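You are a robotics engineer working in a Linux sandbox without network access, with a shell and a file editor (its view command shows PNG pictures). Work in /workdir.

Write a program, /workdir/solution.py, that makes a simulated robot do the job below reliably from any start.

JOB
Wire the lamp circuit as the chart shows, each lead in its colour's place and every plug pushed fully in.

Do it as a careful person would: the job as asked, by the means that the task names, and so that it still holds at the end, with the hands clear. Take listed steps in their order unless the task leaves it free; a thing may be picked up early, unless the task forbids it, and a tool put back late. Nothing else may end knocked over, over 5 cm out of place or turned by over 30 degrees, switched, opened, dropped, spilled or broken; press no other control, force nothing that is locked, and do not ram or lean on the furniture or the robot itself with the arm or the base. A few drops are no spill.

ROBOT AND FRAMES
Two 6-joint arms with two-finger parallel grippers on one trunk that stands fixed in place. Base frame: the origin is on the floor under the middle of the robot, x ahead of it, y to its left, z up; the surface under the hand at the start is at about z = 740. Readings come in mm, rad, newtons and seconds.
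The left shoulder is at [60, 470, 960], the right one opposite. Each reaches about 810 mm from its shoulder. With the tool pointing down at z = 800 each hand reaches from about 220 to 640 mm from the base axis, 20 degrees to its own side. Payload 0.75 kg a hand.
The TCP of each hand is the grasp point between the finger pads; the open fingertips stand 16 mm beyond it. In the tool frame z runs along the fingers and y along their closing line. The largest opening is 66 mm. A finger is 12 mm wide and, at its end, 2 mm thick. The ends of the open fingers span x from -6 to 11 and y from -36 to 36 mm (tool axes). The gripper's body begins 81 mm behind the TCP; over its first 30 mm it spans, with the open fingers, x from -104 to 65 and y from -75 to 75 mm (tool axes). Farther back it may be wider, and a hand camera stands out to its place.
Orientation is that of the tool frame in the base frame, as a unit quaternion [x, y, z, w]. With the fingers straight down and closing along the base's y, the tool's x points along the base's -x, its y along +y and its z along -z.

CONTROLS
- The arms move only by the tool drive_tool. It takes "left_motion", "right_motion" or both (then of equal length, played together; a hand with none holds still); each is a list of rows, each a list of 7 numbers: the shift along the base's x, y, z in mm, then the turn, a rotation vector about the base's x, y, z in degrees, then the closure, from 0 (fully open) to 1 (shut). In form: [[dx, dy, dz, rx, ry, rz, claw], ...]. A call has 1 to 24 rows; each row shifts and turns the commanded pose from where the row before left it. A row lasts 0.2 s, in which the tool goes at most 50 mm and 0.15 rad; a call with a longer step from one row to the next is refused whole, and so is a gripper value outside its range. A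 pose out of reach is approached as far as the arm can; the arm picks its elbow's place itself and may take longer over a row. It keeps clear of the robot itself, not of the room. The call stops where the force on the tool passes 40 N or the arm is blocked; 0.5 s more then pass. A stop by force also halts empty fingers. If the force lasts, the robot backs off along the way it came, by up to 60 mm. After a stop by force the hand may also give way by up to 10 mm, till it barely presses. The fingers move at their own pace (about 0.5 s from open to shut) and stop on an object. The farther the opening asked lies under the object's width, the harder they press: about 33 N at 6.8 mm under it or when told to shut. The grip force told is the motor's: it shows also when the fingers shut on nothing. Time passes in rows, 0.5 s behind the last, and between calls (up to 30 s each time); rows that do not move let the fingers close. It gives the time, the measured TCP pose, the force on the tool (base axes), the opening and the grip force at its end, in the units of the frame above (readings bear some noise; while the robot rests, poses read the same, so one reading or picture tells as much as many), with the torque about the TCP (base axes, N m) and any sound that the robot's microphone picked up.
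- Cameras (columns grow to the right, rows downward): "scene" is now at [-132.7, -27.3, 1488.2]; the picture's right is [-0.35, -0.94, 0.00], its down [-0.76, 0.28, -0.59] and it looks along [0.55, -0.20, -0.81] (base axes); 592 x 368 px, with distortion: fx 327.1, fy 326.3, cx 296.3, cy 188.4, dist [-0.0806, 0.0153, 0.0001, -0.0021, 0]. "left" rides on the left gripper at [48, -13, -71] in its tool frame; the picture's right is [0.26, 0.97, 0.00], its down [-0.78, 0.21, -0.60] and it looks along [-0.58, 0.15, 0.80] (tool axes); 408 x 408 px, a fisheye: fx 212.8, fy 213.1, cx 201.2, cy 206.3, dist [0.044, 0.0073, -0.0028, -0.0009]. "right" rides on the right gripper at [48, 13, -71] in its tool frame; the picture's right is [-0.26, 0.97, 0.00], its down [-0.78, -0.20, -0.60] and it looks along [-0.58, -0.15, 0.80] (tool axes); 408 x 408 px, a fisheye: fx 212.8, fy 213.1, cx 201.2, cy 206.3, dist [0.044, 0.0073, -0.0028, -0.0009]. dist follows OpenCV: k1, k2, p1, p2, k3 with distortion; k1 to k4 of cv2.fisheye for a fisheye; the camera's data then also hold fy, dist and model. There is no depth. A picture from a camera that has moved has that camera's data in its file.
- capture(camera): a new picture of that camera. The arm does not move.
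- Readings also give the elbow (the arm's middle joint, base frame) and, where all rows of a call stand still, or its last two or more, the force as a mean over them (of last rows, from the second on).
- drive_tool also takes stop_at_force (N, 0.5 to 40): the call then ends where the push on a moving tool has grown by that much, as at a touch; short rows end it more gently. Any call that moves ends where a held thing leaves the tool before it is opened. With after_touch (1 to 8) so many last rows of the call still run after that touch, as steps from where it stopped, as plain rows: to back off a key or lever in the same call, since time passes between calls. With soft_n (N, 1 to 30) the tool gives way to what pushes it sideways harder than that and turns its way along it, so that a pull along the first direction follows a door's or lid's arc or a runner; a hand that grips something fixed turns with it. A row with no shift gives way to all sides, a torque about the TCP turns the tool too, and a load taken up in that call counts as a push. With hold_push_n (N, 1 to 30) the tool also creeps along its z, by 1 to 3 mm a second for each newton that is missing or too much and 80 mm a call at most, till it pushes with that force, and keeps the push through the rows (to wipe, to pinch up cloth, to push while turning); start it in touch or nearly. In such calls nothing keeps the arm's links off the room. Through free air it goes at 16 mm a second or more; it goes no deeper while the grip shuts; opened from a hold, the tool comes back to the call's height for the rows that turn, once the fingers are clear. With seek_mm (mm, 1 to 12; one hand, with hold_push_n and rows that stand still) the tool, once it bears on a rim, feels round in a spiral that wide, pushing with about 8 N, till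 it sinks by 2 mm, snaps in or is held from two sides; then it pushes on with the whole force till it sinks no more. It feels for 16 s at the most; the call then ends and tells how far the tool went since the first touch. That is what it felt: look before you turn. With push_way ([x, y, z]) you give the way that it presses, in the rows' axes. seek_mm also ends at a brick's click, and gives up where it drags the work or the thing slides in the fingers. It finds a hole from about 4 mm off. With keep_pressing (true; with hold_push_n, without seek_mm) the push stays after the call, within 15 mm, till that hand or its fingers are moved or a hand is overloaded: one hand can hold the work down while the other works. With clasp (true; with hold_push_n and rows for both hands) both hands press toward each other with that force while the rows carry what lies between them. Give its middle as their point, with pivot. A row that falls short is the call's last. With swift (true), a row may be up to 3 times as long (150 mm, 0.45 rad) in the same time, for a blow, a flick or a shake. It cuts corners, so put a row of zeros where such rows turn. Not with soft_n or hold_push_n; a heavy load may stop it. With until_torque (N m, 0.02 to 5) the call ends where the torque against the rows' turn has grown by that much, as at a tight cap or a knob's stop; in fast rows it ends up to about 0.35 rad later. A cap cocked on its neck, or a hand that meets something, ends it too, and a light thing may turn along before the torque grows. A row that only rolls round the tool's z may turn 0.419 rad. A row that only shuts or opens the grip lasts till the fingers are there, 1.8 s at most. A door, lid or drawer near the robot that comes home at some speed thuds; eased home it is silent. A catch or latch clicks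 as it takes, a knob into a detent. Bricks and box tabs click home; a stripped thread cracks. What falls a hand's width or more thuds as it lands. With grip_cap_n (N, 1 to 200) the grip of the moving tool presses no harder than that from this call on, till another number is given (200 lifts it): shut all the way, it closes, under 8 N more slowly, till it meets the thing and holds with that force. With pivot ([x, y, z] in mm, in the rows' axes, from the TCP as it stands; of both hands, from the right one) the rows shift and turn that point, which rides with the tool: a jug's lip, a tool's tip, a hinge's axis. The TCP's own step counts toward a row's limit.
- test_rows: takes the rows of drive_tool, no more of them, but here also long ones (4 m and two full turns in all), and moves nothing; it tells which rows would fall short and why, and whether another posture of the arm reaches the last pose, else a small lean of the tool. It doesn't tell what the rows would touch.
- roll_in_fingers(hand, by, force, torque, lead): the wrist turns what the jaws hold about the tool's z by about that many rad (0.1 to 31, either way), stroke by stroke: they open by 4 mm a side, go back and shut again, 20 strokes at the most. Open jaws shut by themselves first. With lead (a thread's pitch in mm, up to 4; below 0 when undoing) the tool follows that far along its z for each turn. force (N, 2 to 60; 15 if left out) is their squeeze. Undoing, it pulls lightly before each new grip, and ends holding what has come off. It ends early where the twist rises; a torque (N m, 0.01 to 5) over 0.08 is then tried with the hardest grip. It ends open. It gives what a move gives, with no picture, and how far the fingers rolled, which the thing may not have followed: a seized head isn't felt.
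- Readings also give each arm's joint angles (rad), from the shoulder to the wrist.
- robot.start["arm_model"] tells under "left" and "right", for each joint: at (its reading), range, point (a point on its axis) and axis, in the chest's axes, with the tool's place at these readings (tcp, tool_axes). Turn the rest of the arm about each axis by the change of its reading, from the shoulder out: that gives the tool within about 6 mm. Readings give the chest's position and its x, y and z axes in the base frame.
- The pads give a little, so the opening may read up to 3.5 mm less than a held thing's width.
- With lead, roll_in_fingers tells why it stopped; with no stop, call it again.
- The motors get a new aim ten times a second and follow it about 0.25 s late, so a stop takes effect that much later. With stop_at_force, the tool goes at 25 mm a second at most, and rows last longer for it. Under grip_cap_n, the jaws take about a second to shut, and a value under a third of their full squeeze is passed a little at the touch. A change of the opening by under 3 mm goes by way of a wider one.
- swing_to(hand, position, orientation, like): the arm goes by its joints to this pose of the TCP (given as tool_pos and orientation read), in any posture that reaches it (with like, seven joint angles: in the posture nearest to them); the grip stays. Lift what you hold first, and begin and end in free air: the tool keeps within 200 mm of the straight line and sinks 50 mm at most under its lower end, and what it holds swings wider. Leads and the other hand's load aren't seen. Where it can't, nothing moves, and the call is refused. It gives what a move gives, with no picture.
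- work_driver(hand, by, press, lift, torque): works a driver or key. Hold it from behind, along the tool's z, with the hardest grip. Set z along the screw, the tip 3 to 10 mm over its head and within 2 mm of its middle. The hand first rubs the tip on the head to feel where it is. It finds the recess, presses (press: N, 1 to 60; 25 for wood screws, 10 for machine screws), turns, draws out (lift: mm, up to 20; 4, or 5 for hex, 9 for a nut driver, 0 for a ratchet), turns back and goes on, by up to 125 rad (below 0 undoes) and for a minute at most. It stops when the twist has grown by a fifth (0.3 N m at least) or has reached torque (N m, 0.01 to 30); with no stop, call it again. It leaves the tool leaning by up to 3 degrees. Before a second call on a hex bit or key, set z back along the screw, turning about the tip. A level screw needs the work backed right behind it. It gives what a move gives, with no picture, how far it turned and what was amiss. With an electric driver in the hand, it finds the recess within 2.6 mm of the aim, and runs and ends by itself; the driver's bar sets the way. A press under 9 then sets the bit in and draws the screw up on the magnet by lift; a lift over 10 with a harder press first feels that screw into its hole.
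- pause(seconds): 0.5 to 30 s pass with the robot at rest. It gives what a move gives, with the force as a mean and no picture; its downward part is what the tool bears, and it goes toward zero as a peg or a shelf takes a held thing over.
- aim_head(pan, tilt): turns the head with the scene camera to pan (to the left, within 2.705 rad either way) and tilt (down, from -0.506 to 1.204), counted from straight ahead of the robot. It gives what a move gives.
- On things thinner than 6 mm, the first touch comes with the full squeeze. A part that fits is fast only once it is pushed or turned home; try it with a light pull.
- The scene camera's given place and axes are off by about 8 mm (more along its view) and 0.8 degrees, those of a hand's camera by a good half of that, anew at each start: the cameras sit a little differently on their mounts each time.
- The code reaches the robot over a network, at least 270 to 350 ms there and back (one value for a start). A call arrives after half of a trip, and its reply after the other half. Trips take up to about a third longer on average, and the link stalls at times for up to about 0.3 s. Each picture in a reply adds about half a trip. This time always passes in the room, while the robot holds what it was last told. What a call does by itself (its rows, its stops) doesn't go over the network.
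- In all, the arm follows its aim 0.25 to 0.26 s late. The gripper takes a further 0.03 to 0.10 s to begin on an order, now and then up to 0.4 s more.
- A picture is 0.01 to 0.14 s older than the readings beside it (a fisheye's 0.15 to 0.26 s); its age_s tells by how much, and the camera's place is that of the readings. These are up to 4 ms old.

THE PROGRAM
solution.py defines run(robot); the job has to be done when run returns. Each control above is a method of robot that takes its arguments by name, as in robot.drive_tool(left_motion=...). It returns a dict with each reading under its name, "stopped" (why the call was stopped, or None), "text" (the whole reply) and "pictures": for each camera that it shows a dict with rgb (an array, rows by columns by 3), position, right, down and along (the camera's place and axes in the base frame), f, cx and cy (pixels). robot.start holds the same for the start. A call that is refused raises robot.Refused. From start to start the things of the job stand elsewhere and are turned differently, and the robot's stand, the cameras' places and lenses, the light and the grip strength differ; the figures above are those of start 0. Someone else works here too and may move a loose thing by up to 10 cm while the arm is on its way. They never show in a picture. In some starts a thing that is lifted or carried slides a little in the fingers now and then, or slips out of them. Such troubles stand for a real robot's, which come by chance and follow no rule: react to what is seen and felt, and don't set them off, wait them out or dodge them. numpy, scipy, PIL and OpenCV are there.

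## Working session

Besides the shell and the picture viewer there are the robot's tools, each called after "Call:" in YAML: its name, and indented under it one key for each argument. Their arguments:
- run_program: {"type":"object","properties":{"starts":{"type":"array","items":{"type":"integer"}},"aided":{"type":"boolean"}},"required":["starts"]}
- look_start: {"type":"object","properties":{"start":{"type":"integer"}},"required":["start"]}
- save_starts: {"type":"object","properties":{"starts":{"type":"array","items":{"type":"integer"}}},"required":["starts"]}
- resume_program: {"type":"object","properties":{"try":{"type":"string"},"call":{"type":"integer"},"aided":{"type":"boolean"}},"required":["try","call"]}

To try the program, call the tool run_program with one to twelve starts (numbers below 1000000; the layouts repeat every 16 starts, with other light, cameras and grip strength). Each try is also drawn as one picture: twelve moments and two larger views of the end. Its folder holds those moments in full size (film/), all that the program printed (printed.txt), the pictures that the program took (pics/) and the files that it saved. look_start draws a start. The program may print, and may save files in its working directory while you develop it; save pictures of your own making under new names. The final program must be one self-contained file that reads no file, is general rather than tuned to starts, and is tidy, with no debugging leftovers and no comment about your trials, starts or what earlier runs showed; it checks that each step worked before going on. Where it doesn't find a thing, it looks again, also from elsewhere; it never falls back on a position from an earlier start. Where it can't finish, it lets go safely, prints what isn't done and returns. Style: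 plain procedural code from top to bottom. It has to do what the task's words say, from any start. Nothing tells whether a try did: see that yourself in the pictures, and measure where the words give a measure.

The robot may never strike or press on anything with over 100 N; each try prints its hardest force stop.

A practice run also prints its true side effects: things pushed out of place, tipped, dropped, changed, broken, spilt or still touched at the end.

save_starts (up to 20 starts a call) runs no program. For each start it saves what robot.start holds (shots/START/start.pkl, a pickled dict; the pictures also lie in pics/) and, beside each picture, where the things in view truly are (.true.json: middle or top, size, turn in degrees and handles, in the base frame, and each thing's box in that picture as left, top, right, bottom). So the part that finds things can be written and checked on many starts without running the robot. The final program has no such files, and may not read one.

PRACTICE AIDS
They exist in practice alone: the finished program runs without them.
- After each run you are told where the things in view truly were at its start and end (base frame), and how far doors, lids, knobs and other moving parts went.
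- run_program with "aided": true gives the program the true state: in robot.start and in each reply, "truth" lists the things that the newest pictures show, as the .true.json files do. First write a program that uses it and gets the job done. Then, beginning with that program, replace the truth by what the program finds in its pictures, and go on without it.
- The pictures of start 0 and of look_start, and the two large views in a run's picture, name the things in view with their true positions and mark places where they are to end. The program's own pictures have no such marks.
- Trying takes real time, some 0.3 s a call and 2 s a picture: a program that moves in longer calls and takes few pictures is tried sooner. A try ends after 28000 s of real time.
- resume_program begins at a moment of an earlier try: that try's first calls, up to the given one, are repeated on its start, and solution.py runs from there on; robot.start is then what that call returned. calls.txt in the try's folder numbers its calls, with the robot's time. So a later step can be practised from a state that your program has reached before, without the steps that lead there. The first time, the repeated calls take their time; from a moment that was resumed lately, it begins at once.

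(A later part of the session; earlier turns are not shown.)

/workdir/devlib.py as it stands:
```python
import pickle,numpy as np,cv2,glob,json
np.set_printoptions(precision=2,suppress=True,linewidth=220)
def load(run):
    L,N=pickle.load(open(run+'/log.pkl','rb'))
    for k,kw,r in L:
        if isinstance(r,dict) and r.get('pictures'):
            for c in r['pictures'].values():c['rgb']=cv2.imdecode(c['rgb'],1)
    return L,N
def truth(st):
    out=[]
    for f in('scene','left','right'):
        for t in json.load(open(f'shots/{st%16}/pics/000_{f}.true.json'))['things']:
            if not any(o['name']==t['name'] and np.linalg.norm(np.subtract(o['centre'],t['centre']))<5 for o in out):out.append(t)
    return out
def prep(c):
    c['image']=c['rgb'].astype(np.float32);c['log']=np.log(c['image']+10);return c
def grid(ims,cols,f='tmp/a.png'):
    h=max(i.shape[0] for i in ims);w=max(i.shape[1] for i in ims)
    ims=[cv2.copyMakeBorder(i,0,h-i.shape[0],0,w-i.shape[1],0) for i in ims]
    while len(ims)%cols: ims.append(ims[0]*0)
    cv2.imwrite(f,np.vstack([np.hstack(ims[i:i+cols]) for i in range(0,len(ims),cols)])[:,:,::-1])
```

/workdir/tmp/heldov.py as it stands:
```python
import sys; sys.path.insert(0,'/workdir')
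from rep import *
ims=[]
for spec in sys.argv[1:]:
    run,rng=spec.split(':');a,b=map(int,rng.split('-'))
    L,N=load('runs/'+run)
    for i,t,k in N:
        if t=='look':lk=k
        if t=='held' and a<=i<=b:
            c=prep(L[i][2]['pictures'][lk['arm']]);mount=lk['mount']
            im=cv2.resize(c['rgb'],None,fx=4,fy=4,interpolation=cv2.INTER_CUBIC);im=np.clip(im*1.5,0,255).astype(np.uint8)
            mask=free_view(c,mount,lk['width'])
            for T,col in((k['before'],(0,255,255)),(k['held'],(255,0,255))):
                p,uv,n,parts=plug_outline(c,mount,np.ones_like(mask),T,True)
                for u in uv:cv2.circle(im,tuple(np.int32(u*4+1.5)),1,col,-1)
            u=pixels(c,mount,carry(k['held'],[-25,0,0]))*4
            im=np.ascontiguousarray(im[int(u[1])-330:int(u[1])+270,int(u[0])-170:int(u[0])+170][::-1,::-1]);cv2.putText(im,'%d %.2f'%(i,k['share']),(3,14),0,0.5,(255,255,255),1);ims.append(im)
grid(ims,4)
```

```bash
cd /workdir; python3 rep.py 027_start170 1 | grep "run -2\|push\|poke\|late\|stage\|retaken\|shut\|fit"; python3 tmp/heldov.py 027_start170:98-101 027_start170:116-120 027_start170:133-137 027_start170:168-172 027_start170:203-207  027_start170:394-398
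```

```text
 fit 0.96 [477.4, 35.3, 743.4, 1.0] [0.0, 0.0, 0.0, 0.0]
 shut 11.0 [-29.5, 0.0, 22.6]
  stage 92 {'askew': 2.9, 'step': -2.0, 'seen': True}
 run -2 [0.2, -0.8, -0.3] [-7.3, 6.9, 2.0] [-0.4, -2.6, -0.7]
 push d3.5 f6.4 [1.3, -1.1, 0.1] [-6.4, 3.6, 2.4] 
 push d4.7 f9.3 [2.6, -0.5, 0.3] [-9.3, 0.8, 2.2] 
  poke 106 {'at': [-0.8, 0.42], 'went_in': False}
  late 106 {'late': 4.0}
  stage 109 {'askew': 1.85, 'step': -4.0, 'seen': True}
 run -2 [-2.3, -1.4, -0.3] [-10.2, 8.7, 2.3] [0.7, 1.5, -1.2]
 push d0.2 f6.0 [0.5, -0.5, 0.1] [-6.0, 2.9, 4.4] 
 push d0.5 f11.1 [0.8, -0.8, 0.1] [-11.1, 2.8, 3.9] 
  poke 123 {'at': [-1.15, -1.14], 'went_in': False}
  late 123 {'late': 0.0}
  stage 126 {'askew': 2.25, 'step': -2.0, 'seen': True}
 run -2 [-2.6, -1.7, 0.3] [-10.1, 8.8, 3.0] [-0.1, -2.2, -0.1]
 push d-0.3 f6.5 [0.3, -0.4, 0.1] [-6.5, 4.7, 4.2] 
 push d-0.0 f6.2 [0.6, -0.9, 0.3] [-6.2, -3.4, 3.6] 
 push d0.1 f10.7 [0.7, -0.9, 0.3] [-10.7, 2.6, 3.6] 
  poke 141 {'at': [-1.23, -0.69], 'went_in': False}
  late 141 {'late': 0.0}
  stage 144 {'askew': 0.57, 'step': -6.0, 'seen': True}
 run -2 [-2.2, -1.8, 1.1] [-11.6, 8.6, 3.5] [1.1, 0.0, -0.2]
 push d0.1 f4.8 [0.3, -0.3, 0.1] [-4.8, 3.5, 2.4] 
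 push d0.2 f9.8 [0.6, -0.4, 0.2] [-9.8, 2.5, 2.9] 
  poke 158 {'at': [-1.58, 0.34], 'went_in': False}
  late 158 {'late': 0.0}
  stage 161 {'askew': 2.0, 'step': -6.0, 'seen': True}
 run -2 [-1.7, -1.6, 0.1] [-11.0, 8.2, 3.7] [0.1, 2.1, -0.1]
 push d0.6 f4.7 [0.4, -0.3, 0.1] [-4.7, 3.5, 3.5] 
 push d0.7 f6.6 [0.5, -0.5, 0.1] [-6.6, 1.9, 2.6] 
 push d0.6 f12.4 [0.4, -0.5, 0.1] [-12.4, 3.8, 3.3] 
  poke 176 {'at': [-1.24, -0.31], 'went_in': False}
  late 176 {'late': 0.0}
  stage 179 {'askew': 1.92, 'step': 0.0, 'seen': True}
 run -2 [-2.3, -2.0, 1.0] [-12.2, 9.8, 5.9] [0.8, -1.9, 0.2]
 push d-0.1 f3.6 [0.2, -0.4, 0.1] [-3.6, 3.7, 1.3] 
 push d0.1 f6.2 [0.4, -0.6, -0.2] [-6.2, 0.2, 0.9] 
 push d0.3 f9.2 [0.6, -0.8, -0.1] [-9.2, 2.5, 1.7] 
  poke 194 {'at': [-1.3, 0.24], 'went_in': False}
  late 194 {'late': 0.0}
  stage 197 {'askew': 0.77, 'step': -6.0, 'seen': True}
 run -2 [-2.8, -2.3, 1.0] [-12.5, 9.5, 4.8] [0.4, 0.4, 0.5]
 push d-0.6 f5.2 [0.3, -0.4, -0.4] [-5.2, 3.3, 2.8] 
 push d-0.6 f5.4 [0.3, -0.5, -0.4] [-5.4, -0.5, 2.3] 
 push d-0.4 f10.1 [0.5, -0.5, -1.0] [-10.1, 2.7, 1.8] 
  poke 212 {'at': [-1.87, -0.18], 'went_in': False}
  late 212 {'late': 0.0}
  stage 215 {'askew': 1.27, 'step': -4.0, 'seen': True}
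  retaken 222 {'off': [-0.57, -0.03, 4.06, -0.55, -9.39, -0.98], 'share': 0.71}
 run -2 [-2.7, -1.1, 0.9] [-13.3, 8.8, 5.0] [0.1, -4.7, 0.5]
 push d-0.4 f4.5 [0.4, -0.5, -0.2] [-4.5, 3.9, 2.7] 
 push d-0.3 f3.4 [0.5, -1.1, -0.1] [-3.4, 0.2, 2.2] 
 push d-0.2 f3.1 [0.6, -1.1, -0.1] [-3.1, -0.4, 2.3] 
 push d-0.1 f2.8 [0.7, -1.2, -0.1] [-2.8, -0.6, 2.6] 
 push d0.0 f7.6 [0.8, -1.2, -0.1] [-7.6, 4.1, 1.6] 
  poke 232 {'at': [-0.7, -0.58], 'went_in': False}
  late 232 {'late': 0.0}
```

View /workdir/tmp/a.png

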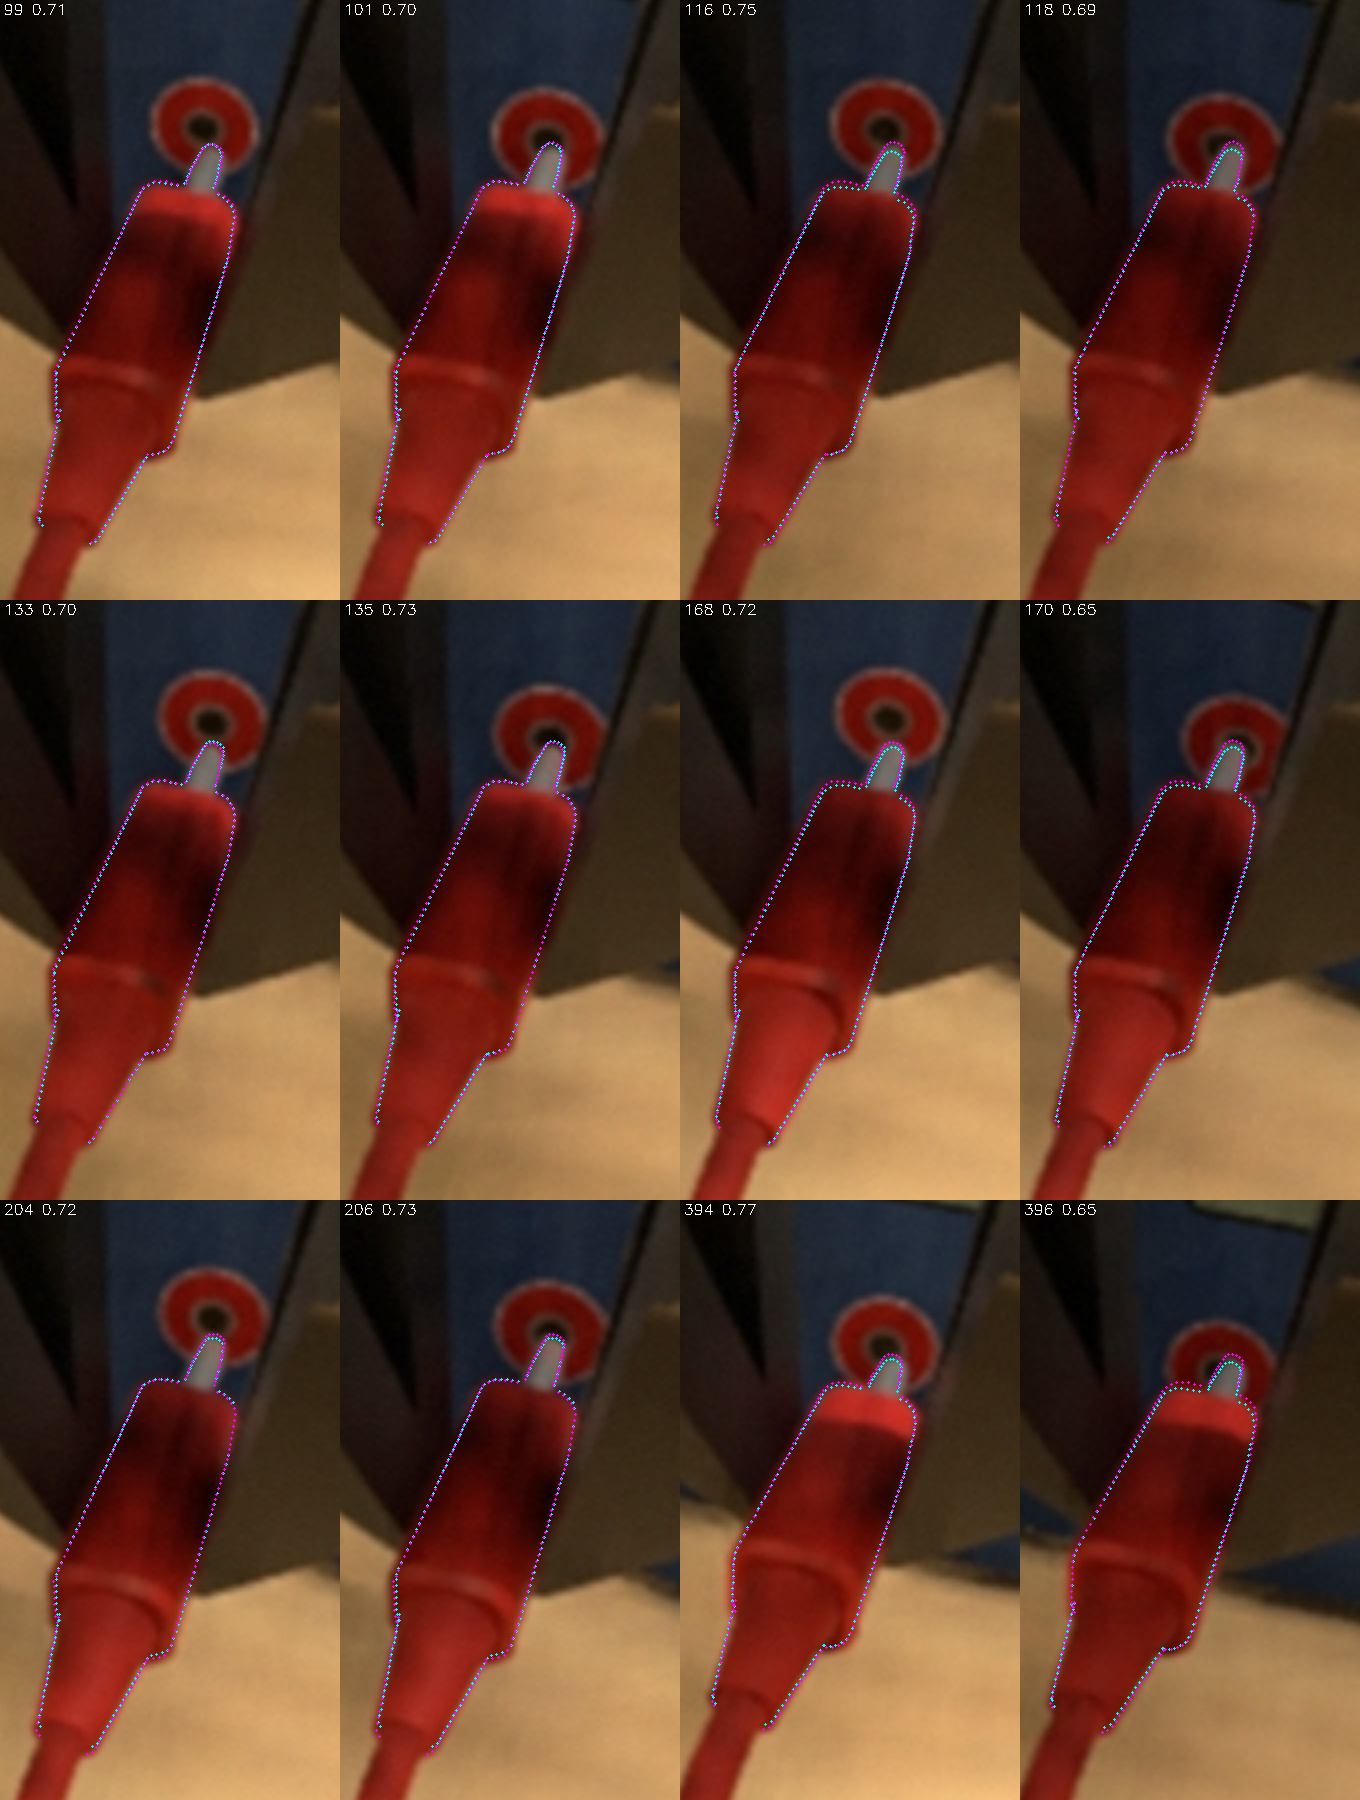

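```bash
cd /workdir; ls; wc -l parts/*.py; cat parts/f_act.py
```

```text
__pycache__
an1.py
an10.py
an11.py
an12.py
an13.py
an14.py
an15.py
an16.py
an17.py
an18.py
an19.py
an2.py
an20.py
an21.py
an22.py
an23.py
an24.py
an25.py
an26.py
an27.py
an28.py
an29.py
an3.py
an30.py
an31.py
an32.py
an33.py
an34.py
an35.py
an36.py
an37.py
an38.py
an39.py
an4.py
an40.py
an41.py
an42.py
an43.py
an44.py
an45.py
an46.py
an47.py
an48.py
an49.py
an5.py
an50.py
an6.py
an7.py
an8.py
an9.py
box_moves.py
build.sh
calls.py
devlib.py
exp_head.py
fin.py
fing.py
fit0.py
held_pics.py
lib0.py
mont.py
parts
parts_014
parts_015
parts_016
parts_017
parts_020
parts_025
parts_026
pics
pics_of.py
pokes.py
rep.py
res.py
runs
shots
sol.py
sol_020_dev.py
sol_025_dev.py
sol_026.py
solution.py
start0
t1.py
tmp
   75 parts/a0_const.py
  161 parts/a_core.py
  190 parts/b_see.py
  132 parts/c_ring.py
  178 parts/d_plug.py
   27 parts/dev.py
  147 parts/e_plan.py
  642 parts/f_act.py
   11 parts/t_ctl.py
 1563 total


# Moving and looking

def closure_for(width):
    return 1 - width / 66


def raised(T, z):
    return shifted(T, UP * max(0, z - T[2, 3]))


def cross_to(w, arm, goal, **options):
    """Go to a pose by a way that stays over the plugs and clear of the boxes, and doesn't wind the wrist up."""
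    for z in (825, 860, 900):
        first, last = raised(tool(arm), z), raised(goal, z)
        half = between(first, last, 0.5)
        if np.linalg.norm(gap(first, last)[3:]) > 1.7:
            half[:3, :3] = hand_axes(0, 0)
        way = [between(first, half, 0.5), half, between(half, last, 0.5)]
        if min(clearance(w, T, 66) for T in way) > 20:
            break
    return travel(w, arm, [first, *way, last, goal], **options)


def park_pose(arm):
    return pose([300, 450 * arm.side, 1000], hand_axes(0, 0))


def take_turn(w, arm):
    """Park every arm but this one."""
    for other in w.arms:
        if other is not arm and not other.parked:
            other.parked = any(cross_to(w, other, park_pose(other)) for _ in range(2))


def look(w, arm):
    """A picture of a hand's camera, which also corrects the estimate; with its place and its free part."""
    camera = picture(w, arm.name)
    mask = free_view(camera, arm.mount, arm.width)
    free = np.ones_like(mask)
    for sections in PLUG if arm.held is not None else []:
        cover(free, camera, arm.mount, carry(arm.held, solid(sections)[::2]))
    free = mask * cv2.erode(free, np.ones((5, 5), np.uint8))
    seen = sight_sockets(w, arm, camera, free, [socket for socket in SOCKETS if socket not in w.seated])
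    w.sighted.update(seen)
    eye = tool(arm) @ arm.mount
    note('look', arm=arm.name, eye=eye, mount=arm.mount, tool=tool(arm), state=w.state.copy(), seen=seen, held=arm.held, width=arm.width, seated=set(w.seated))  # DEV
    return SimpleNamespace(camera=camera, eye=eye, mask=mask, free=free, seen=seen)


def bare_table(w, view):
    """The view without the boxes and the plugs that are in them."""
    mask = view.mask.copy()
    for box in range(4):
        cover(mask, view.camera, view.eye, carry(box_pose(w, box), box_corners(box, 5)))
    for socket in w.seated:
        cover(mask, view.camera, view.eye, carry(socket_pose(w.state, socket), solid([(0, 9, 4), (45, 9, 4)])[::2]))
    return SimpleNamespace(camera=view.camera, eye=view.eye, mask=mask)


def view_point(w, arm, point, distance, wishes, width):
    """Bring a point into view between the fingers, at the first (heading, tilt) that suits the arm."""
    ray = np.array([0, 0, 16]) - arm.mount[:3, 3]
    spot = arm.mount[:3, 3] + ray * distance / np.linalg.norm(ray)
    goals = [pose(point, hand_axes(*wish)) @ pose(-spot) for wish in wishes]
    costs = [rank + strain(w, arm, goal, width) + 1000 * (clearance(w, goal, width) < 25)
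             for rank, goal in enumerate(goals)]
    if min(costs) > 100:
        return None
    cross_to(w, arm, goals[np.argmin(costs)], closure=closure_for(width), rest=1)
    return look(w, arm)


def overview(w, with_chart):
    """The head's picture of the table, the boxes' middles and what the chart shows; None if they aren't made out."""
    for pan, tilt in ((0, 0.85), (0.2, 0.95), (-0.2, 0.75), (0.1, 0.6)):
        w.robot.aim_head(pan=pan, tilt=tilt)
        camera = picture(w, "scene")
        middles = find_boxes(camera)
        chart = read_chart(camera, middles) if with_chart and middles is not None else None
        if chart or middles is not None and not with_chart:
            return SimpleNamespace(camera=camera, middles=middles, chart=chart)
    return None


def survey(w):
    """The table as the head sees it with the arms out of the way; follows boxes that have been moved."""
    take_turn(w, None)
    seen = overview(w, False)
    if seen is None:
        return None
    camera, middles = seen.camera, seen.middles
    boxes = w.state[48:].reshape(4, 3)[:, :2]
    offset = np.median(boxes - middles, 0)
    note('survey', moved=middles + offset - boxes, offset=offset, state=w.state.copy(), seated=set(w.seated))  # DEV
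    for box, moved in enumerate(middles + offset - boxes):
        if np.linalg.norm(moved) > 15:
            boxes[box] += moved
            loosen_box(w, box, 5, 0.1)
    mask = np.ones(camera["image"].shape[:2], np.float32)
    return bare_table(w, SimpleNamespace(camera=camera, eye=shifted(given_eye(camera), np.r_[offset, 0]), mask=mask))


def sticks_out(w, scene, socket):
    """Whether the head sees a plug of the chart's colour stand out from a socket."""
    colour = w.chart[socket]
    lengths = np.arange(-46, -30 if colour == "black" else -6, 2)
    grid = carry(socket_pose(w.state, socket), table_grid(lengths, np.arange(-42, 43), 0))
    tint = sample(wood_tint(scene, BARE_WOOD), pixels(scene.camera, scene.eye, grid))
    profile = gaussian_filter1d((-tint.mean(2) if colour == "black" else likeness(tint, colour)).mean(0), 1.5)
    return (profile[10:-10] - np.maximum(profile[:-20], profile[20:])).max() > 0.1


def learn_mount(w, arm):
    """Find where the hand's camera truly sits, over the table where the fingers stand out against the wood."""
    fits = []
    for x, y in ((310, 170), (300, 60), (320, 280)):
        cross_to(w, arm, pose([x, y * arm.side, 810], hand_axes(0, 0)), closure=0, rest=1)
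        views = [(picture(w, arm.name), arm.width)]
        drive(w, arm, [], closure=closure_for(OPENING), rest=3)
        views.append((picture(w, arm.name), arm.width))
        fits += [fit_mount(arm.mount, views, shift) for shift in mount_guesses(arm.mount, views)]
        mount, share = max(fits, key=lambda fit: fit[1])
        if share > 0.74:
            break
    arm.mount = mount
    note('mount', share=share)  # DEV
    return share > 0.56


def learn_arm(w, arm):
    """Look at the sockets from several postures, till the arm's errors are known."""
    inward = -arm.side
    red, outer, across = ((1, 0), (0, 0), (2, 0)) if arm.side > 0 else ((2, 0), (3, 1), (1, 1))
    for distance in (230, 200, 260):
        wishes = [(inward * heading, tilt) for heading, tilt in ((0, 25), (20, 25), (0, 10), (35, 30))]
        view = view_point(w, arm, socket_pose(w.state, red)[:3, 3], distance, wishes, 66)
        if view and red in view.seen:
            break
    else:
        return False
    looks = (red, 160, 25, 15), (outer, 220, -20, 10), (outer, 160, 10, 28), (across, 200, 20, 30)
    for socket, distance, heading, tilt in looks:
        wishes = [(inward * heading, tilt), (inward * heading, 15), (inward * 15, 20), (inward * 35, 30)]
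        view_point(w, arm, socket_pose(w.state, socket)[:3, 3], distance, wishes, 66)
    return True


# Taking a plug and laying it down

def over(plug, grip, height):
    """Tool pose on the way down to a grip."""
    return level(plug) @ pose([-0.2 * height, 0, height]) @ grip


def hover(w, arm, plug, grip):
    goal, closure = over(plug, grip, 48), closure_for(opening_at(-grip[0, 3]))
    if near(goal, tool(arm), 50, 1.0):
        return travel(w, arm, [over(plug, grip, 64), goal], closure=closure, rest=1)
    return cross_to(w, arm, goal, closure=closure, rest=1)


def pick(w, arm, colour, plug, grip, strict):
    """From over a plug, go down looking at it and shut the fingers; tells whether they shut on something."""
    target, closure = tool(arm)[:3, 3], closure_for(opening_at(-grip[0, 3]))
    for height, gain in ((28, 1), (15, 0.8), (6, 0.6), (-1, 0.6)):
        target, last = over(plug, grip, height)[:3, 3], target
        advance(w, arm, target - last + gain * (last - tool(arm)[:3, 3]), step=12, closure=closure)
        note('down', e=level(plug)[:3, :3].T @ (tool(arm)[:3, 3] - target), rot=gap(tool(arm), over(plug, grip, 0))[3:], f=arm.force)  # DEV
        if height < 10 and tool(arm)[2, 3] > target[2] + 7:
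            return False
        if height == 15:
            view, free_force = look(w, arm), arm.force[2]
            plug, share = best_fit(view, view.eye, colour, [level(plug)], LYING_SPREAD)
            note('fit', plug=plug, share=share, colour=colour, crowd=crowding(view, colour, plug))  # DEV
            if share < 0.35 or strict and crowding(view, colour, plug)[0] > 2 * CROWDED:
                return False
            overlaid = taken_up(view, colour, plug, [(-26, 8, 6)])[0] > CROWDED
    for _ in range(2):
        if arm.force[2] < free_force + 4:
            advance(w, arm, -2.5 * UP)
            note('down', e=level(plug)[:3, :3].T @ (tool(arm)[:3, 3] - target), rot=np.zeros(3), f=arm.force)  # DEV
    if arm.force[2] > free_force + 10:
        advance(w, arm, 2 * UP)
        note('down', e=level(plug)[:3, :3].T @ (tool(arm)[:3, 3] - target), rot=np.zeros(3), f=arm.force)  # DEV
    arm.held = arm.taken = centred(np.linalg.inv(tool(arm)) @ level(plug))
    shut(w, arm)
    note('shut', width=arm.width, held=arm.held, overlaid=overlaid)  # DEV
    gripped = holds(arm) if strict else 1.5 < arm.width < 14.5
    if gripped and overlaid:
        draw_back(w, arm, plug)
    return gripped


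def draw_back(w, arm, plug):
    """Pull a plug out from under another lead, so that lifting it doesn't take that one along."""
    for length in (30, 20, 10):
        goal = shifted(tool(arm), 8 * UP - length * level(plug)[:3, 0])
        if strain(w, arm, goal) < 100:
            travel(w, arm, [goal], step=10)
            return


def shut(w, arm):
    if not drive(w, arm, [], closure=1, rest=4):
        drive(w, arm, [], rest=4)


def holds(arm):
    return 9 < arm.width < 13


def centred(held):
    """A plug's pose in the tool frame once the fingers have shut on it."""
    pitch = np.arctan2(held[2, 0], -held[0, 0])
    return pose(middle(held) * [1, 0, 1], turn([0, np.pi + pitch, 0])) @ pose([30, 0, 0])


def release(w, arm):
    drive(w, arm, [], closure=closure_for(OPENING), rest=3)
    arm.held, arm.nearer = None, 0.0
    # The robot drops the command of a hand that it finds blocked, and doesn't always say so.
    if np.linalg.norm(gap(arm.aim, arm.read)[:3]) > 45:
        arm.aim = chain(arm, arm.q + SAG)[0]


def let_go(w, arm):
    release(w, arm)
    travel(w, arm, [shifted(tool(arm), [-12, 0, 48])], rest=1)


def holding_at(arm, place):
    """Tool pose that puts the held plug at this place."""
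    return place @ np.linalg.inv(arm.held)


def put_down(w, arm, goal):
    """Carry what the hand holds low over the table, and lower it till the tool is at the goal."""
    z = max(tool(arm)[2, 3], goal[2, 3] + 14)
    if arm.width > 1.5 and travel(w, arm, [raised(tool(arm), z), raised(goal, z)], step=15):
        for height in (7, 0, 0):
            if tool(arm)[2, 3] > goal[2, 3] + height + 2:
                advance(w, arm, goal[:3, 3] + UP * height - tool(arm)[:3, 3], step=10)
            note('lay', e=tool(arm)[:3, 3] - goal[:3, 3], f=arm.force, width=arm.width)  # DEV


# Plugging in

def tip(arm):
    """Where the held pin's tip is: as seen, but so much nearer to the camera as it has been felt to be."""
    sight = arm.held[:3, 3] - arm.mount[:3, 3]
    return carry(tool(arm), arm.held[:3, 3] - arm.nearer * sight / (sight @ arm.held[:3, 0]))


def slipped(held, angles):
    """Poses that a plug may have slid to in the fingers, tipped by one of these angles."""
    return [held @ pose([slide - 34, 0, 0], turn([0, angle, 0])) @ pose([34, 0, 0])
            for slide in (-6, 0, 6) for angle in angles]


def see_held(arm, view, colour):
    """How the plug sits in the fingers, even if it has slid or tipped since it was taken; None if it isn't made out."""
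    held, share = best_fit(view, arm.mount, colour, [arm.taken], HELD_SPREAD)
    note('held', held=held, before=arm.held, share=share, colour=colour)  # DEV
    tipped = slipped(arm.taken, (-0.75, -0.5))
    rival = best_fit(view, arm.mount, colour, tipped, HELD_SPREAD)[1] if share < 0.6 else 0
    if share > max(0.35, rival - 0.1) and near(held, arm.taken, 10, 0.11):
        return held
    guesses = tipped + slipped(arm.taken, (-0.25, 0)) + [centred(held)]
    held, share = best_fit(view, arm.mount, colour, guesses, HELD_SPREAD)
    note('retaken', off=gap(np.linalg.inv(arm.taken) @ held, np.eye(4)) * [1, 1, 1, 57, 57, 57], share=share)  # DEV
    arm.taken = centred(held)
    return held if share > 0.5 else None


def mouth_pose(w, arm, socket, roll):
    """Tool pose with the pin at the socket's mouth, and the line of sight to it then."""
    frame = socket_pose(w.state, socket)
    goal = holding_at(arm, frame @ roll)
    sight = goal[:3, :3] @ (arm.held[:3, 3] - arm.mount[:3, 3])
    return goal, sight / (sight @ frame[:3, 0])


def on_approach(sight, before):
    """Shift from the mouth to the way in, so far before it: in line of sight at last, and lower before that."""
    shift = -sight * before
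    shift[2] = min(shift[2], 2 + 0.15 * before, 9) if before > 0 else shift[2]
    return shift


def side_step(w, arm, view, socket, roll, widest):
    """The shift across the way in from which the fingers hide least of the ring."""
    frame, (goal, sight) = socket_pose(w.state, socket), mouth_pose(w, arm, socket, roll)
    ring, costs = carry(frame, solid([(0, 5, 5), (0, 9, 9)])), {}
    for step in range(-widest, widest + 1, 2):
        eye = shifted(goal, on_approach(sight, 35) + frame[:3, 1] * step) @ arm.mount
        costs[step] = 0.015 * abs(step) - sample(view.free, pixels(view.camera, eye, ring)[None]).mean()
    return frame[:3, 1] * min(costs, key=costs.get)


def stage(w, arm, job, widest):
    """Line the plug up before its socket, with both in sight; gives the turn about the pin and the side step."""
    step = np.zeros(3)
    for attempt in range(4):
        cost, roll = best_roll(w, arm, job.socket, np.linalg.inv(arm.held))
        if cost > 100:
            return None
        goal, sight = mouth_pose(w, arm, job.socket, roll)
        goal = shifted(goal, on_approach(sight, 70) + UP * 8 + step)
        if near(goal, tool(arm), 90, 1.0) and tool(arm)[2, 3] > 780:
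            travel(w, arm, [shifted(goal, [-12, 0, 6]), goal], rest=1)
        else:
            cross_to(w, arm, goal, rest=1)
< truncated lines 411-431 >
...st = carry(frame, np.r_[0, aside + PIN_DROOP]) + on_approach(sight, before) + step * across, target
        advance(w, arm, target - last + gain * (last - tip(arm)), step=10)
        note('run', before=before, e=tip(arm) - target, f=arm.force, rot=gap(tool(arm), mouth_pose(w, arm, job.socket, roll)[0])[3:])  # DEV
        if not holds(arm):
            return None
        if 5 < before < 40:
            view = look(w, arm)
            held = see_held(arm, view, job.colour)
            if held is None or not near(held, arm.held, 15, 0.25) or before < 30 and job.socket not in w.sighted:
                return None
            now, earlier = pixels(view.camera, arm.mount, np.array([held[:3, 3], arm.held[:3, 3]]))
            if np.linalg.norm(now - earlier) > 3:
                arm.held = held
    off = tip(arm) - frame[:3, 3]
    return ((off - sight * (off @ frame[:3, 0])) @ frame[:3, :3])[1:]


def lead_to(arm, goal, force):
    """The joints' way to a pose, and as far beyond it as makes the held pin press with this force."""
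    q = joints_for(arm, goal, arm.q, arm.errors)
    q = arm.q if q is None else q
    wrench = np.r_[force, np.cross(goal[:3, :3] @ arm.held[:3, 3], force)]
    return q - arm.q + chain(arm, q)[1].T @ wrench / STIFFNESS


def push_home(w, arm, socket, limit):
    """Push the lined-up plug, letting the socket guide it, till it snaps home; tells whether the pin went in."""
    frame, free, rest = socket_pose(w.state, socket), arm.lag.copy(), arm.force
    start, axis, felt = tool(arm), frame[:3, 0], 0.0
    depth = (tip(arm) - frame[:3, 3]) @ axis
    went_in, w.snapped = socket in w.seated, False
    for _ in range(14):
        moved = tool(arm)[:3, 3] - start[:3, 3]
        force = axis * min(felt + (3 if went_in or depth > 7 else 0.5), limit)
        lead = lead_to(arm, shifted(start, 0.7 * moved + axis * (0.3 * moved @ axis + 4)), force)
        share = min(1, MOST_LEAD / np.abs(lead + free).max())
        done = drive(w, arm, [chain(arm, arm.q + free + share * lead)[0]], step=6)
        gained = (tip(arm) - frame[:3, 3]) @ axis - depth
        depth, felt = depth + gained, max(0, (rest - arm.force) @ axis)
        went_in = went_in or depth > 11 or w.snapped
        note('push', depth=depth, felt=felt, side=tool(arm)[:3, 3] - start[:3, 3], f=arm.force - rest)  # DEV
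        stuck = (felt > limit or share < 1) and gained < 1.5 if went_in else felt > 7.5
        if w.snapped or stuck or not (done and holds(arm)):
            break
    drive(w, arm, [chain(arm, arm.q + free)[0]], step=12)
    for box in range(4):
        loosen_box(w, box, *((5, 0.05) if box == socket[0] and went_in else (0.5, 0.004)))
    if went_in:
        w.seated.add(socket)
    if w.snapped:
        w.home.add(socket)
    return went_in


def draw_out(w, arm, socket, friction):
    """Pull the held plug out of its socket again; it is out once only the arm's friction holds the hand back."""
    start, axis, back, pull = tool(arm), socket_pose(w.state, socket)[:3, 0], 0.0, 4.0
    for _ in range(14):
        lead = lead_to(arm, shifted(start, -axis * (back + 3)), -axis * pull)
        done = drive(w, arm, [chain(arm, arm.q + arm.sag + lead)[0]], step=6)
        gained = (start[:3, 3] - tool(arm)[:3, 3]) @ axis - back
        back, pull = back + gained, min(pull + (2 if gained < 1.5 else -0.5 * gained), 20)
        note('pull', back=back, pull=pull, side=tool(arm)[:3, 3] - start[:3, 3], f=arm.force)  # DEV
        if back > 21 or not done:
            break
    if back > 21 and arm.force @ axis < friction + 2.5:
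        w.seated.remove(socket)
    drive(w, arm, [chain(arm, arm.q + arm.sag)[0]], step=12)
    loosen_box(w, socket[0], 3, 0.04)
    w.drawn.append(socket)
    note('drawn', out=socket not in w.seated, friction=friction)  # DEV
    return socket not in w.seated


def push_again(w, arm, socket, roll):
    """Let a plug that is partly in straighten, take it anew and push it on; tells whether the fingers found it."""
    grip = np.linalg.inv(arm.held)
    plug = level(tool(arm) @ arm.held) @ pose([-2, 0, SOCKET_HEIGHT - 6]) @ roll
    release(w, arm)
    view = look(w, arm)
    guesses = [plug @ pose([x, 0, 0]) for x in (-4, 0, 3)]
    fit, share = best_fit(view, view.eye, w.chart[socket], guesses, SEATED_SPREAD, False)
    note('seat', share=share, plug=fit, guess=plug, bare=0, off=gap(tool(arm), fit @ grip))  # DEV
    if share > 0.35:
        plug = fit
        sight_seated(w, socket, plug)
    goal = shifted(plug @ grip, -UP)
    if abs(gap(goal, tool(arm))[5]) > 0.035 or np.linalg.norm(gap(goal, tool(arm))[:3]) > 5:
        travel(w, arm, [goal], rest=1)
    for _ in range(2):
        across = (np.linalg.inv(tool(arm)) @ goal)[1, 3]
        if abs(across) > 1:
            advance(w, arm, tool(arm)[:3, 1] * across)
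    note('regrip', off=gap(tool(arm), goal))  # DEV
    arm.held = arm.taken = centred(np.linalg.inv(tool(arm)) @ plug)
    shut(w, arm)
    return arm.width > 9 and push_home(w, arm, socket, 23)


def secure(w, arm, socket, roll):
    """Push a plug again till it snaps home, twice at most; tells whether it was still there."""
    return all(socket in w.home or push_again(w, arm, socket, roll) for _ in range(2))


def come_back(w, socket):
    """Go back to a plug that hasn't snapped home, with the other hand if that suits."""
    grip = grip_pose(*GRIPS[0])
    options = [(*best_roll(w, arm, socket, grip), arm) for arm in w.arms]
    _, roll, arm = min(options, key=lambda option: option[0] + 2 * w.missed.count((socket, option[2].name)))
    note('plan', colour=w.chart[socket], socket=socket, plug=np.eye(4), aside=False)  # DEV
    note('aim', arm=arm.name, way=None, plug=np.eye(4))  # DEV
    w.missed.append((socket, arm.name))
    goal = socket_pose(w.state, socket) @ pose([PIN - 4, 0, 0]) @ roll @ grip
    take_turn(w, arm)
    if cross_to(w, arm, shifted(goal, [-12, 0, 48]), closure=closure_for(OPENING), rest=1):
        travel(w, arm, [goal], step=15, rest=1)
        arm.held = np.linalg.inv(grip)
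        if not secure(w, arm, socket, roll):
            w.seated.remove(socket)
        let_go(w, arm)
    note('result', result='back' + '?' * (socket not in w.home))  # DEV


def likeliest_aside(misses):
    """Where beside the estimate the hole most likely is, after misses at these places."""
    span = np.arange(-40, 41) / 10
    places = np.stack(np.meshgrid(span, span), -1)
    belief = (1 + (places ** 2).sum(2) / 2) ** -2
    for miss in misses:
        belief *= 1 - 0.9 * np.exp(-((places - miss) ** 2).sum(2) ** 2)
    return places.reshape(-1, 2)[cv2.GaussianBlur(belief, (0, 0), 7).argmax()]


def insert(w, arm, job):
    """Put the held plug into its socket; where it won't snap home, draw it out and begin anew."""
    socket, misses, w.sighted = job.socket, [], set()
    for widest in (12, 6, 2, 10, 6, 0, 16, 4):
        way, aside = stage(w, arm, job, widest), likeliest_aside(misses)
        arrived = None if way is None else run_up(w, arm, job, *way, aside)
        if arrived is None:
            return
        friction = max(-arm.force[0], 4)
        went_in = np.linalg.norm(arrived - aside) < 2.5 and push_home(w, arm, socket, 20)
        note('poke', at=arrived, went_in=went_in)  # DEV
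        if not went_in:
            frame = socket_pose(w.state, socket)
            # A pin that meets the box late has left the line of sight too soon, and so has come in too high.
            late = np.clip((tip(arm) - frame[:3, 3]) @ frame[:3, 0] - 3, 0, 4 - arm.nearer)
            note('late', late=late)  # DEV
            misses.append(arrived + [0, 0.6 * late])
            arm.nearer += late
            drive(w, arm, [shifted(arm.aim, -frame[:3, 0] * 30)])
        elif not secure(w, arm, socket, way[0]) or socket in w.home or w.drawn.count(socket) > 1:
            return
        elif not draw_out(w, arm, socket, friction):
            secure(w, arm, socket, way[0])
            return


# The job

def count_near(plugs, plug):
    return sum(np.linalg.norm(middle(other) - middle(plug)) < 25 for other in plugs)


def plausibility(w, plug):
    """Favours a sighting that points to the boxes, is clear of the robot's deck and hasn't proved false before."""
    return 0.3 * (plug[0, 0] > 0.5) - 0.4 * (middle(plug)[0] < 265) - 0.45 * count_near(w.refuted, plug)


def loose_plugs(w, scene):
    """A job for each empty socket: roughly where its plug lies, or else the next place at which to look for it."""
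    boxes, jobs = w.state[48:].reshape(4, 3), []
    area = (222, boxes[:, 0].mean()), (boxes[3, 1] - 220, boxes[0, 1] + 150)
    for colour in COLOURS:
        sockets = [socket for socket in SOCKETS if w.chart[socket] == colour and socket not in w.seated]
        spots = [(score + plausibility(w, plug), plug)
                 for plug, score in (spot_plugs(scene, colour, *area) if sockets else [])
                 if middle(plug)[0] < boxes[:, 0].mean() - BOX_DEPTH / 2]
        plugs = [plug for score, plug in sorted(spots, key=lambda spot: -spot[0])[:len(sockets)] if score > 0.45]
        plugs.sort(key=lambda plug: -plug[1, 3])
        if len(plugs) < len(sockets):
            sockets.sort(key=lambda socket: sum(abs(socket_pose(w.state, socket)[1, 3] - plug[1, 3]) for plug in plugs))
        for socket in sockets[len(plugs):]:
            x, y = ((-70, 0), (-130, 60), (-130, -60), (-65, 80), (-65, -80))[w.tries[socket] % 5]
            plugs.append(lying(*carry(socket_pose(w.state, socket), [x, y, 0])[:2], 0))
        jobs += [SimpleNamespace(colour=colour, plug=plug, socket=socket) for plug, socket in zip(plugs, sockets)]
    return jobs


def close_in(w, scene, job, aside):
    """Bring a hand over a job's plug; gives the plug's exact pose and the plan for it, or None."""
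    plug, way = job.plug, plan(w, scene, job, job.plug, np.zeros(len(HANDLES)), aside)
    for _ in range(3):
        arm = way[0] if way else w.arms[int(plug[1, 3] < 0)]
        take_turn(w, arm)
        note('aim', arm=arm.name, way=way and way[1:], plug=plug)  # DEV
        if way:
            hover(w, arm, plug, way[1])
            view = look(w, arm)
        else:
            view = view_point(w, arm, middle(plug), 200, [(0, 10), (0, -15), (-25 * arm.side, 25)], 66)
        plugs = find_plugs(bare_table(w, view), job.colour) if view else []
        if not count_near(plugs, plug):
            w.refuted.append(plug)
        plug = min(plugs, key=lambda found: np.linalg.norm(middle(found) - middle(plug)), default=None)
        note('hover', plug=plug, crowd=plugs and crowding(view, job.colour, plug))  # DEV
        way = plan(w, scene, job, level(plug), crowding(view, job.colour, plug), aside) if plugs else None
        if way is None:
            return None
        if near(over(plug, way[1], 48), tool(way[0]), 16, 0.11):
            return (plug, *way)
    take_turn(w, way[0])
    return (plug, *way) if hover(w, way[0], plug, way[1]) else None


def work_on(w, scene, job, aside):
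    """Take a plug to its socket, or aside if that is asked for or needed first."""
    note('plan', colour=job.colour, socket=job.socket, plug=job.plug, aside=aside)  # DEV
    way = close_in(w, scene, job, aside)
    if way is None:
        note('result', result='no way')  # DEV
        return
    plug, arm, grip, place = way
    note('way', arm=arm.name, grip=grip, place=place)  # DEV
    went_well = pick(w, arm, job.colour, plug, grip, place is None)
    result = 'no grip' if not went_well else 'moved'  # DEV
    if went_well and place is None:
        back = holding_at(arm, level(plug))
        insert(w, arm, job)
        went_well = job.socket in w.home
        result = 'in' if went_well else 'missed' if job.socket not in w.seated else 'short'  # DEV
        if job.socket not in w.seated:
            put_down(w, arm, back)
    elif went_well:
        put_down(w, arm, holding_at(arm, place))
    if not went_well:
        w.missed += [(job.socket, arm.name), (job.socket, -grip[0, 3])]
    let_go(w, arm)
    note('result', result=result)  # DEV


def next_plug(w, scene):
    """Plug in the plug whose cable will be least in the others' way, or first move aside one that it would cover."""
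    jobs = scene.jobs = loose_plugs(w, scene)
    hindered = np.array([[hindrance(w, job.socket, other.colour, other.plug) for other in jobs] for job in jobs])
    first = np.argmin(hindered.sum(1) + [0.3 * w.tries[job.socket] for job in jobs])
    moves = [(cost, job) for job, worst in zip(jobs, hindered.max(0))
             if min(worst, hindered[first].max()) > 0.5 and w.cleared.count(job.socket) < 2
             for cost, _ in free_places(w, scene, job, job.plug, HANDLES[0])[:1]]
    if moves:
        job = min(moves, key=lambda move: move[0])[1]
        w.cleared.append(job.socket)
        work_on(w, scene, job, True)
    else:
        w.tries[jobs[first].socket] += 1
        work_on(w, scene, jobs[first], w.tries[jobs[first].socket] % 3 == 0)


def wire_up(w):
    for arm in w.arms:
        arm.parked = travel(w, arm, [park_pose(arm)])
    seen = overview(w, True)
    if seen is None:
        print("The boxes and their chart were not made out.")
        return
    w.chart = seen.chart
    start_estimate(w, seen.middles)
    for arm in w.arms[::-1]:
        take_turn(w, arm)
        if not (learn_mount(w, arm) and learn_arm(w, arm)):
            print("The %s hand could not be calibrated." % arm.name)
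            return
    for _ in range(24):
        scene = survey(w)
        if scene is None:
            break
        if len(w.home) == len(SOCKETS):
            w.seated = {socket for socket in SOCKETS if sticks_out(w, scene, socket)}
            w.home &= w.seated
            note('check', seated=set(w.seated))  # DEV
        short = [socket for socket in w.seated - w.home if w.revisited.count(socket) < 2]
        if short:
            w.revisited.append(short[0])
            come_back(w, short[0])
        elif len(w.seated) < len(SOCKETS):
            next_plug(w, scene)
        else:
            break


def run(robot):
    w = SimpleNamespace(robot=robot, arms=[make_arm(robot.start, name) for name in ("left", "right")], snapped=False,
                        sighted=set(), seated=set(), home=set(), refuted=[], missed=[], cleared=[], drawn=[],
                        revisited=[], tries=dict.fromkeys(SOCKETS, 0))
    try:
        wire_up(w)
    except robot.Refused as refusal:
        print("The robot refused a call: %s" % refusal)
        for arm in w.arms:
            arm.aim = arm.read
            if arm.held is not None:
                put_down(w, arm, holding_at(arm, level(shifted(tool(arm) @ arm.held, [-50, 0, 0]))))
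                let_go(w, arm)
    take_turn(w, None)
    for box, right in sorted(set(SOCKETS) - w.home):
        lack = "the plug was not heard to snap home" if (box, right) in w.seated else "there is no plug"
        print("Not done: %s in the %s socket of the %s." % (lack, ("left", "right")[right], BOXES[box].name))
```

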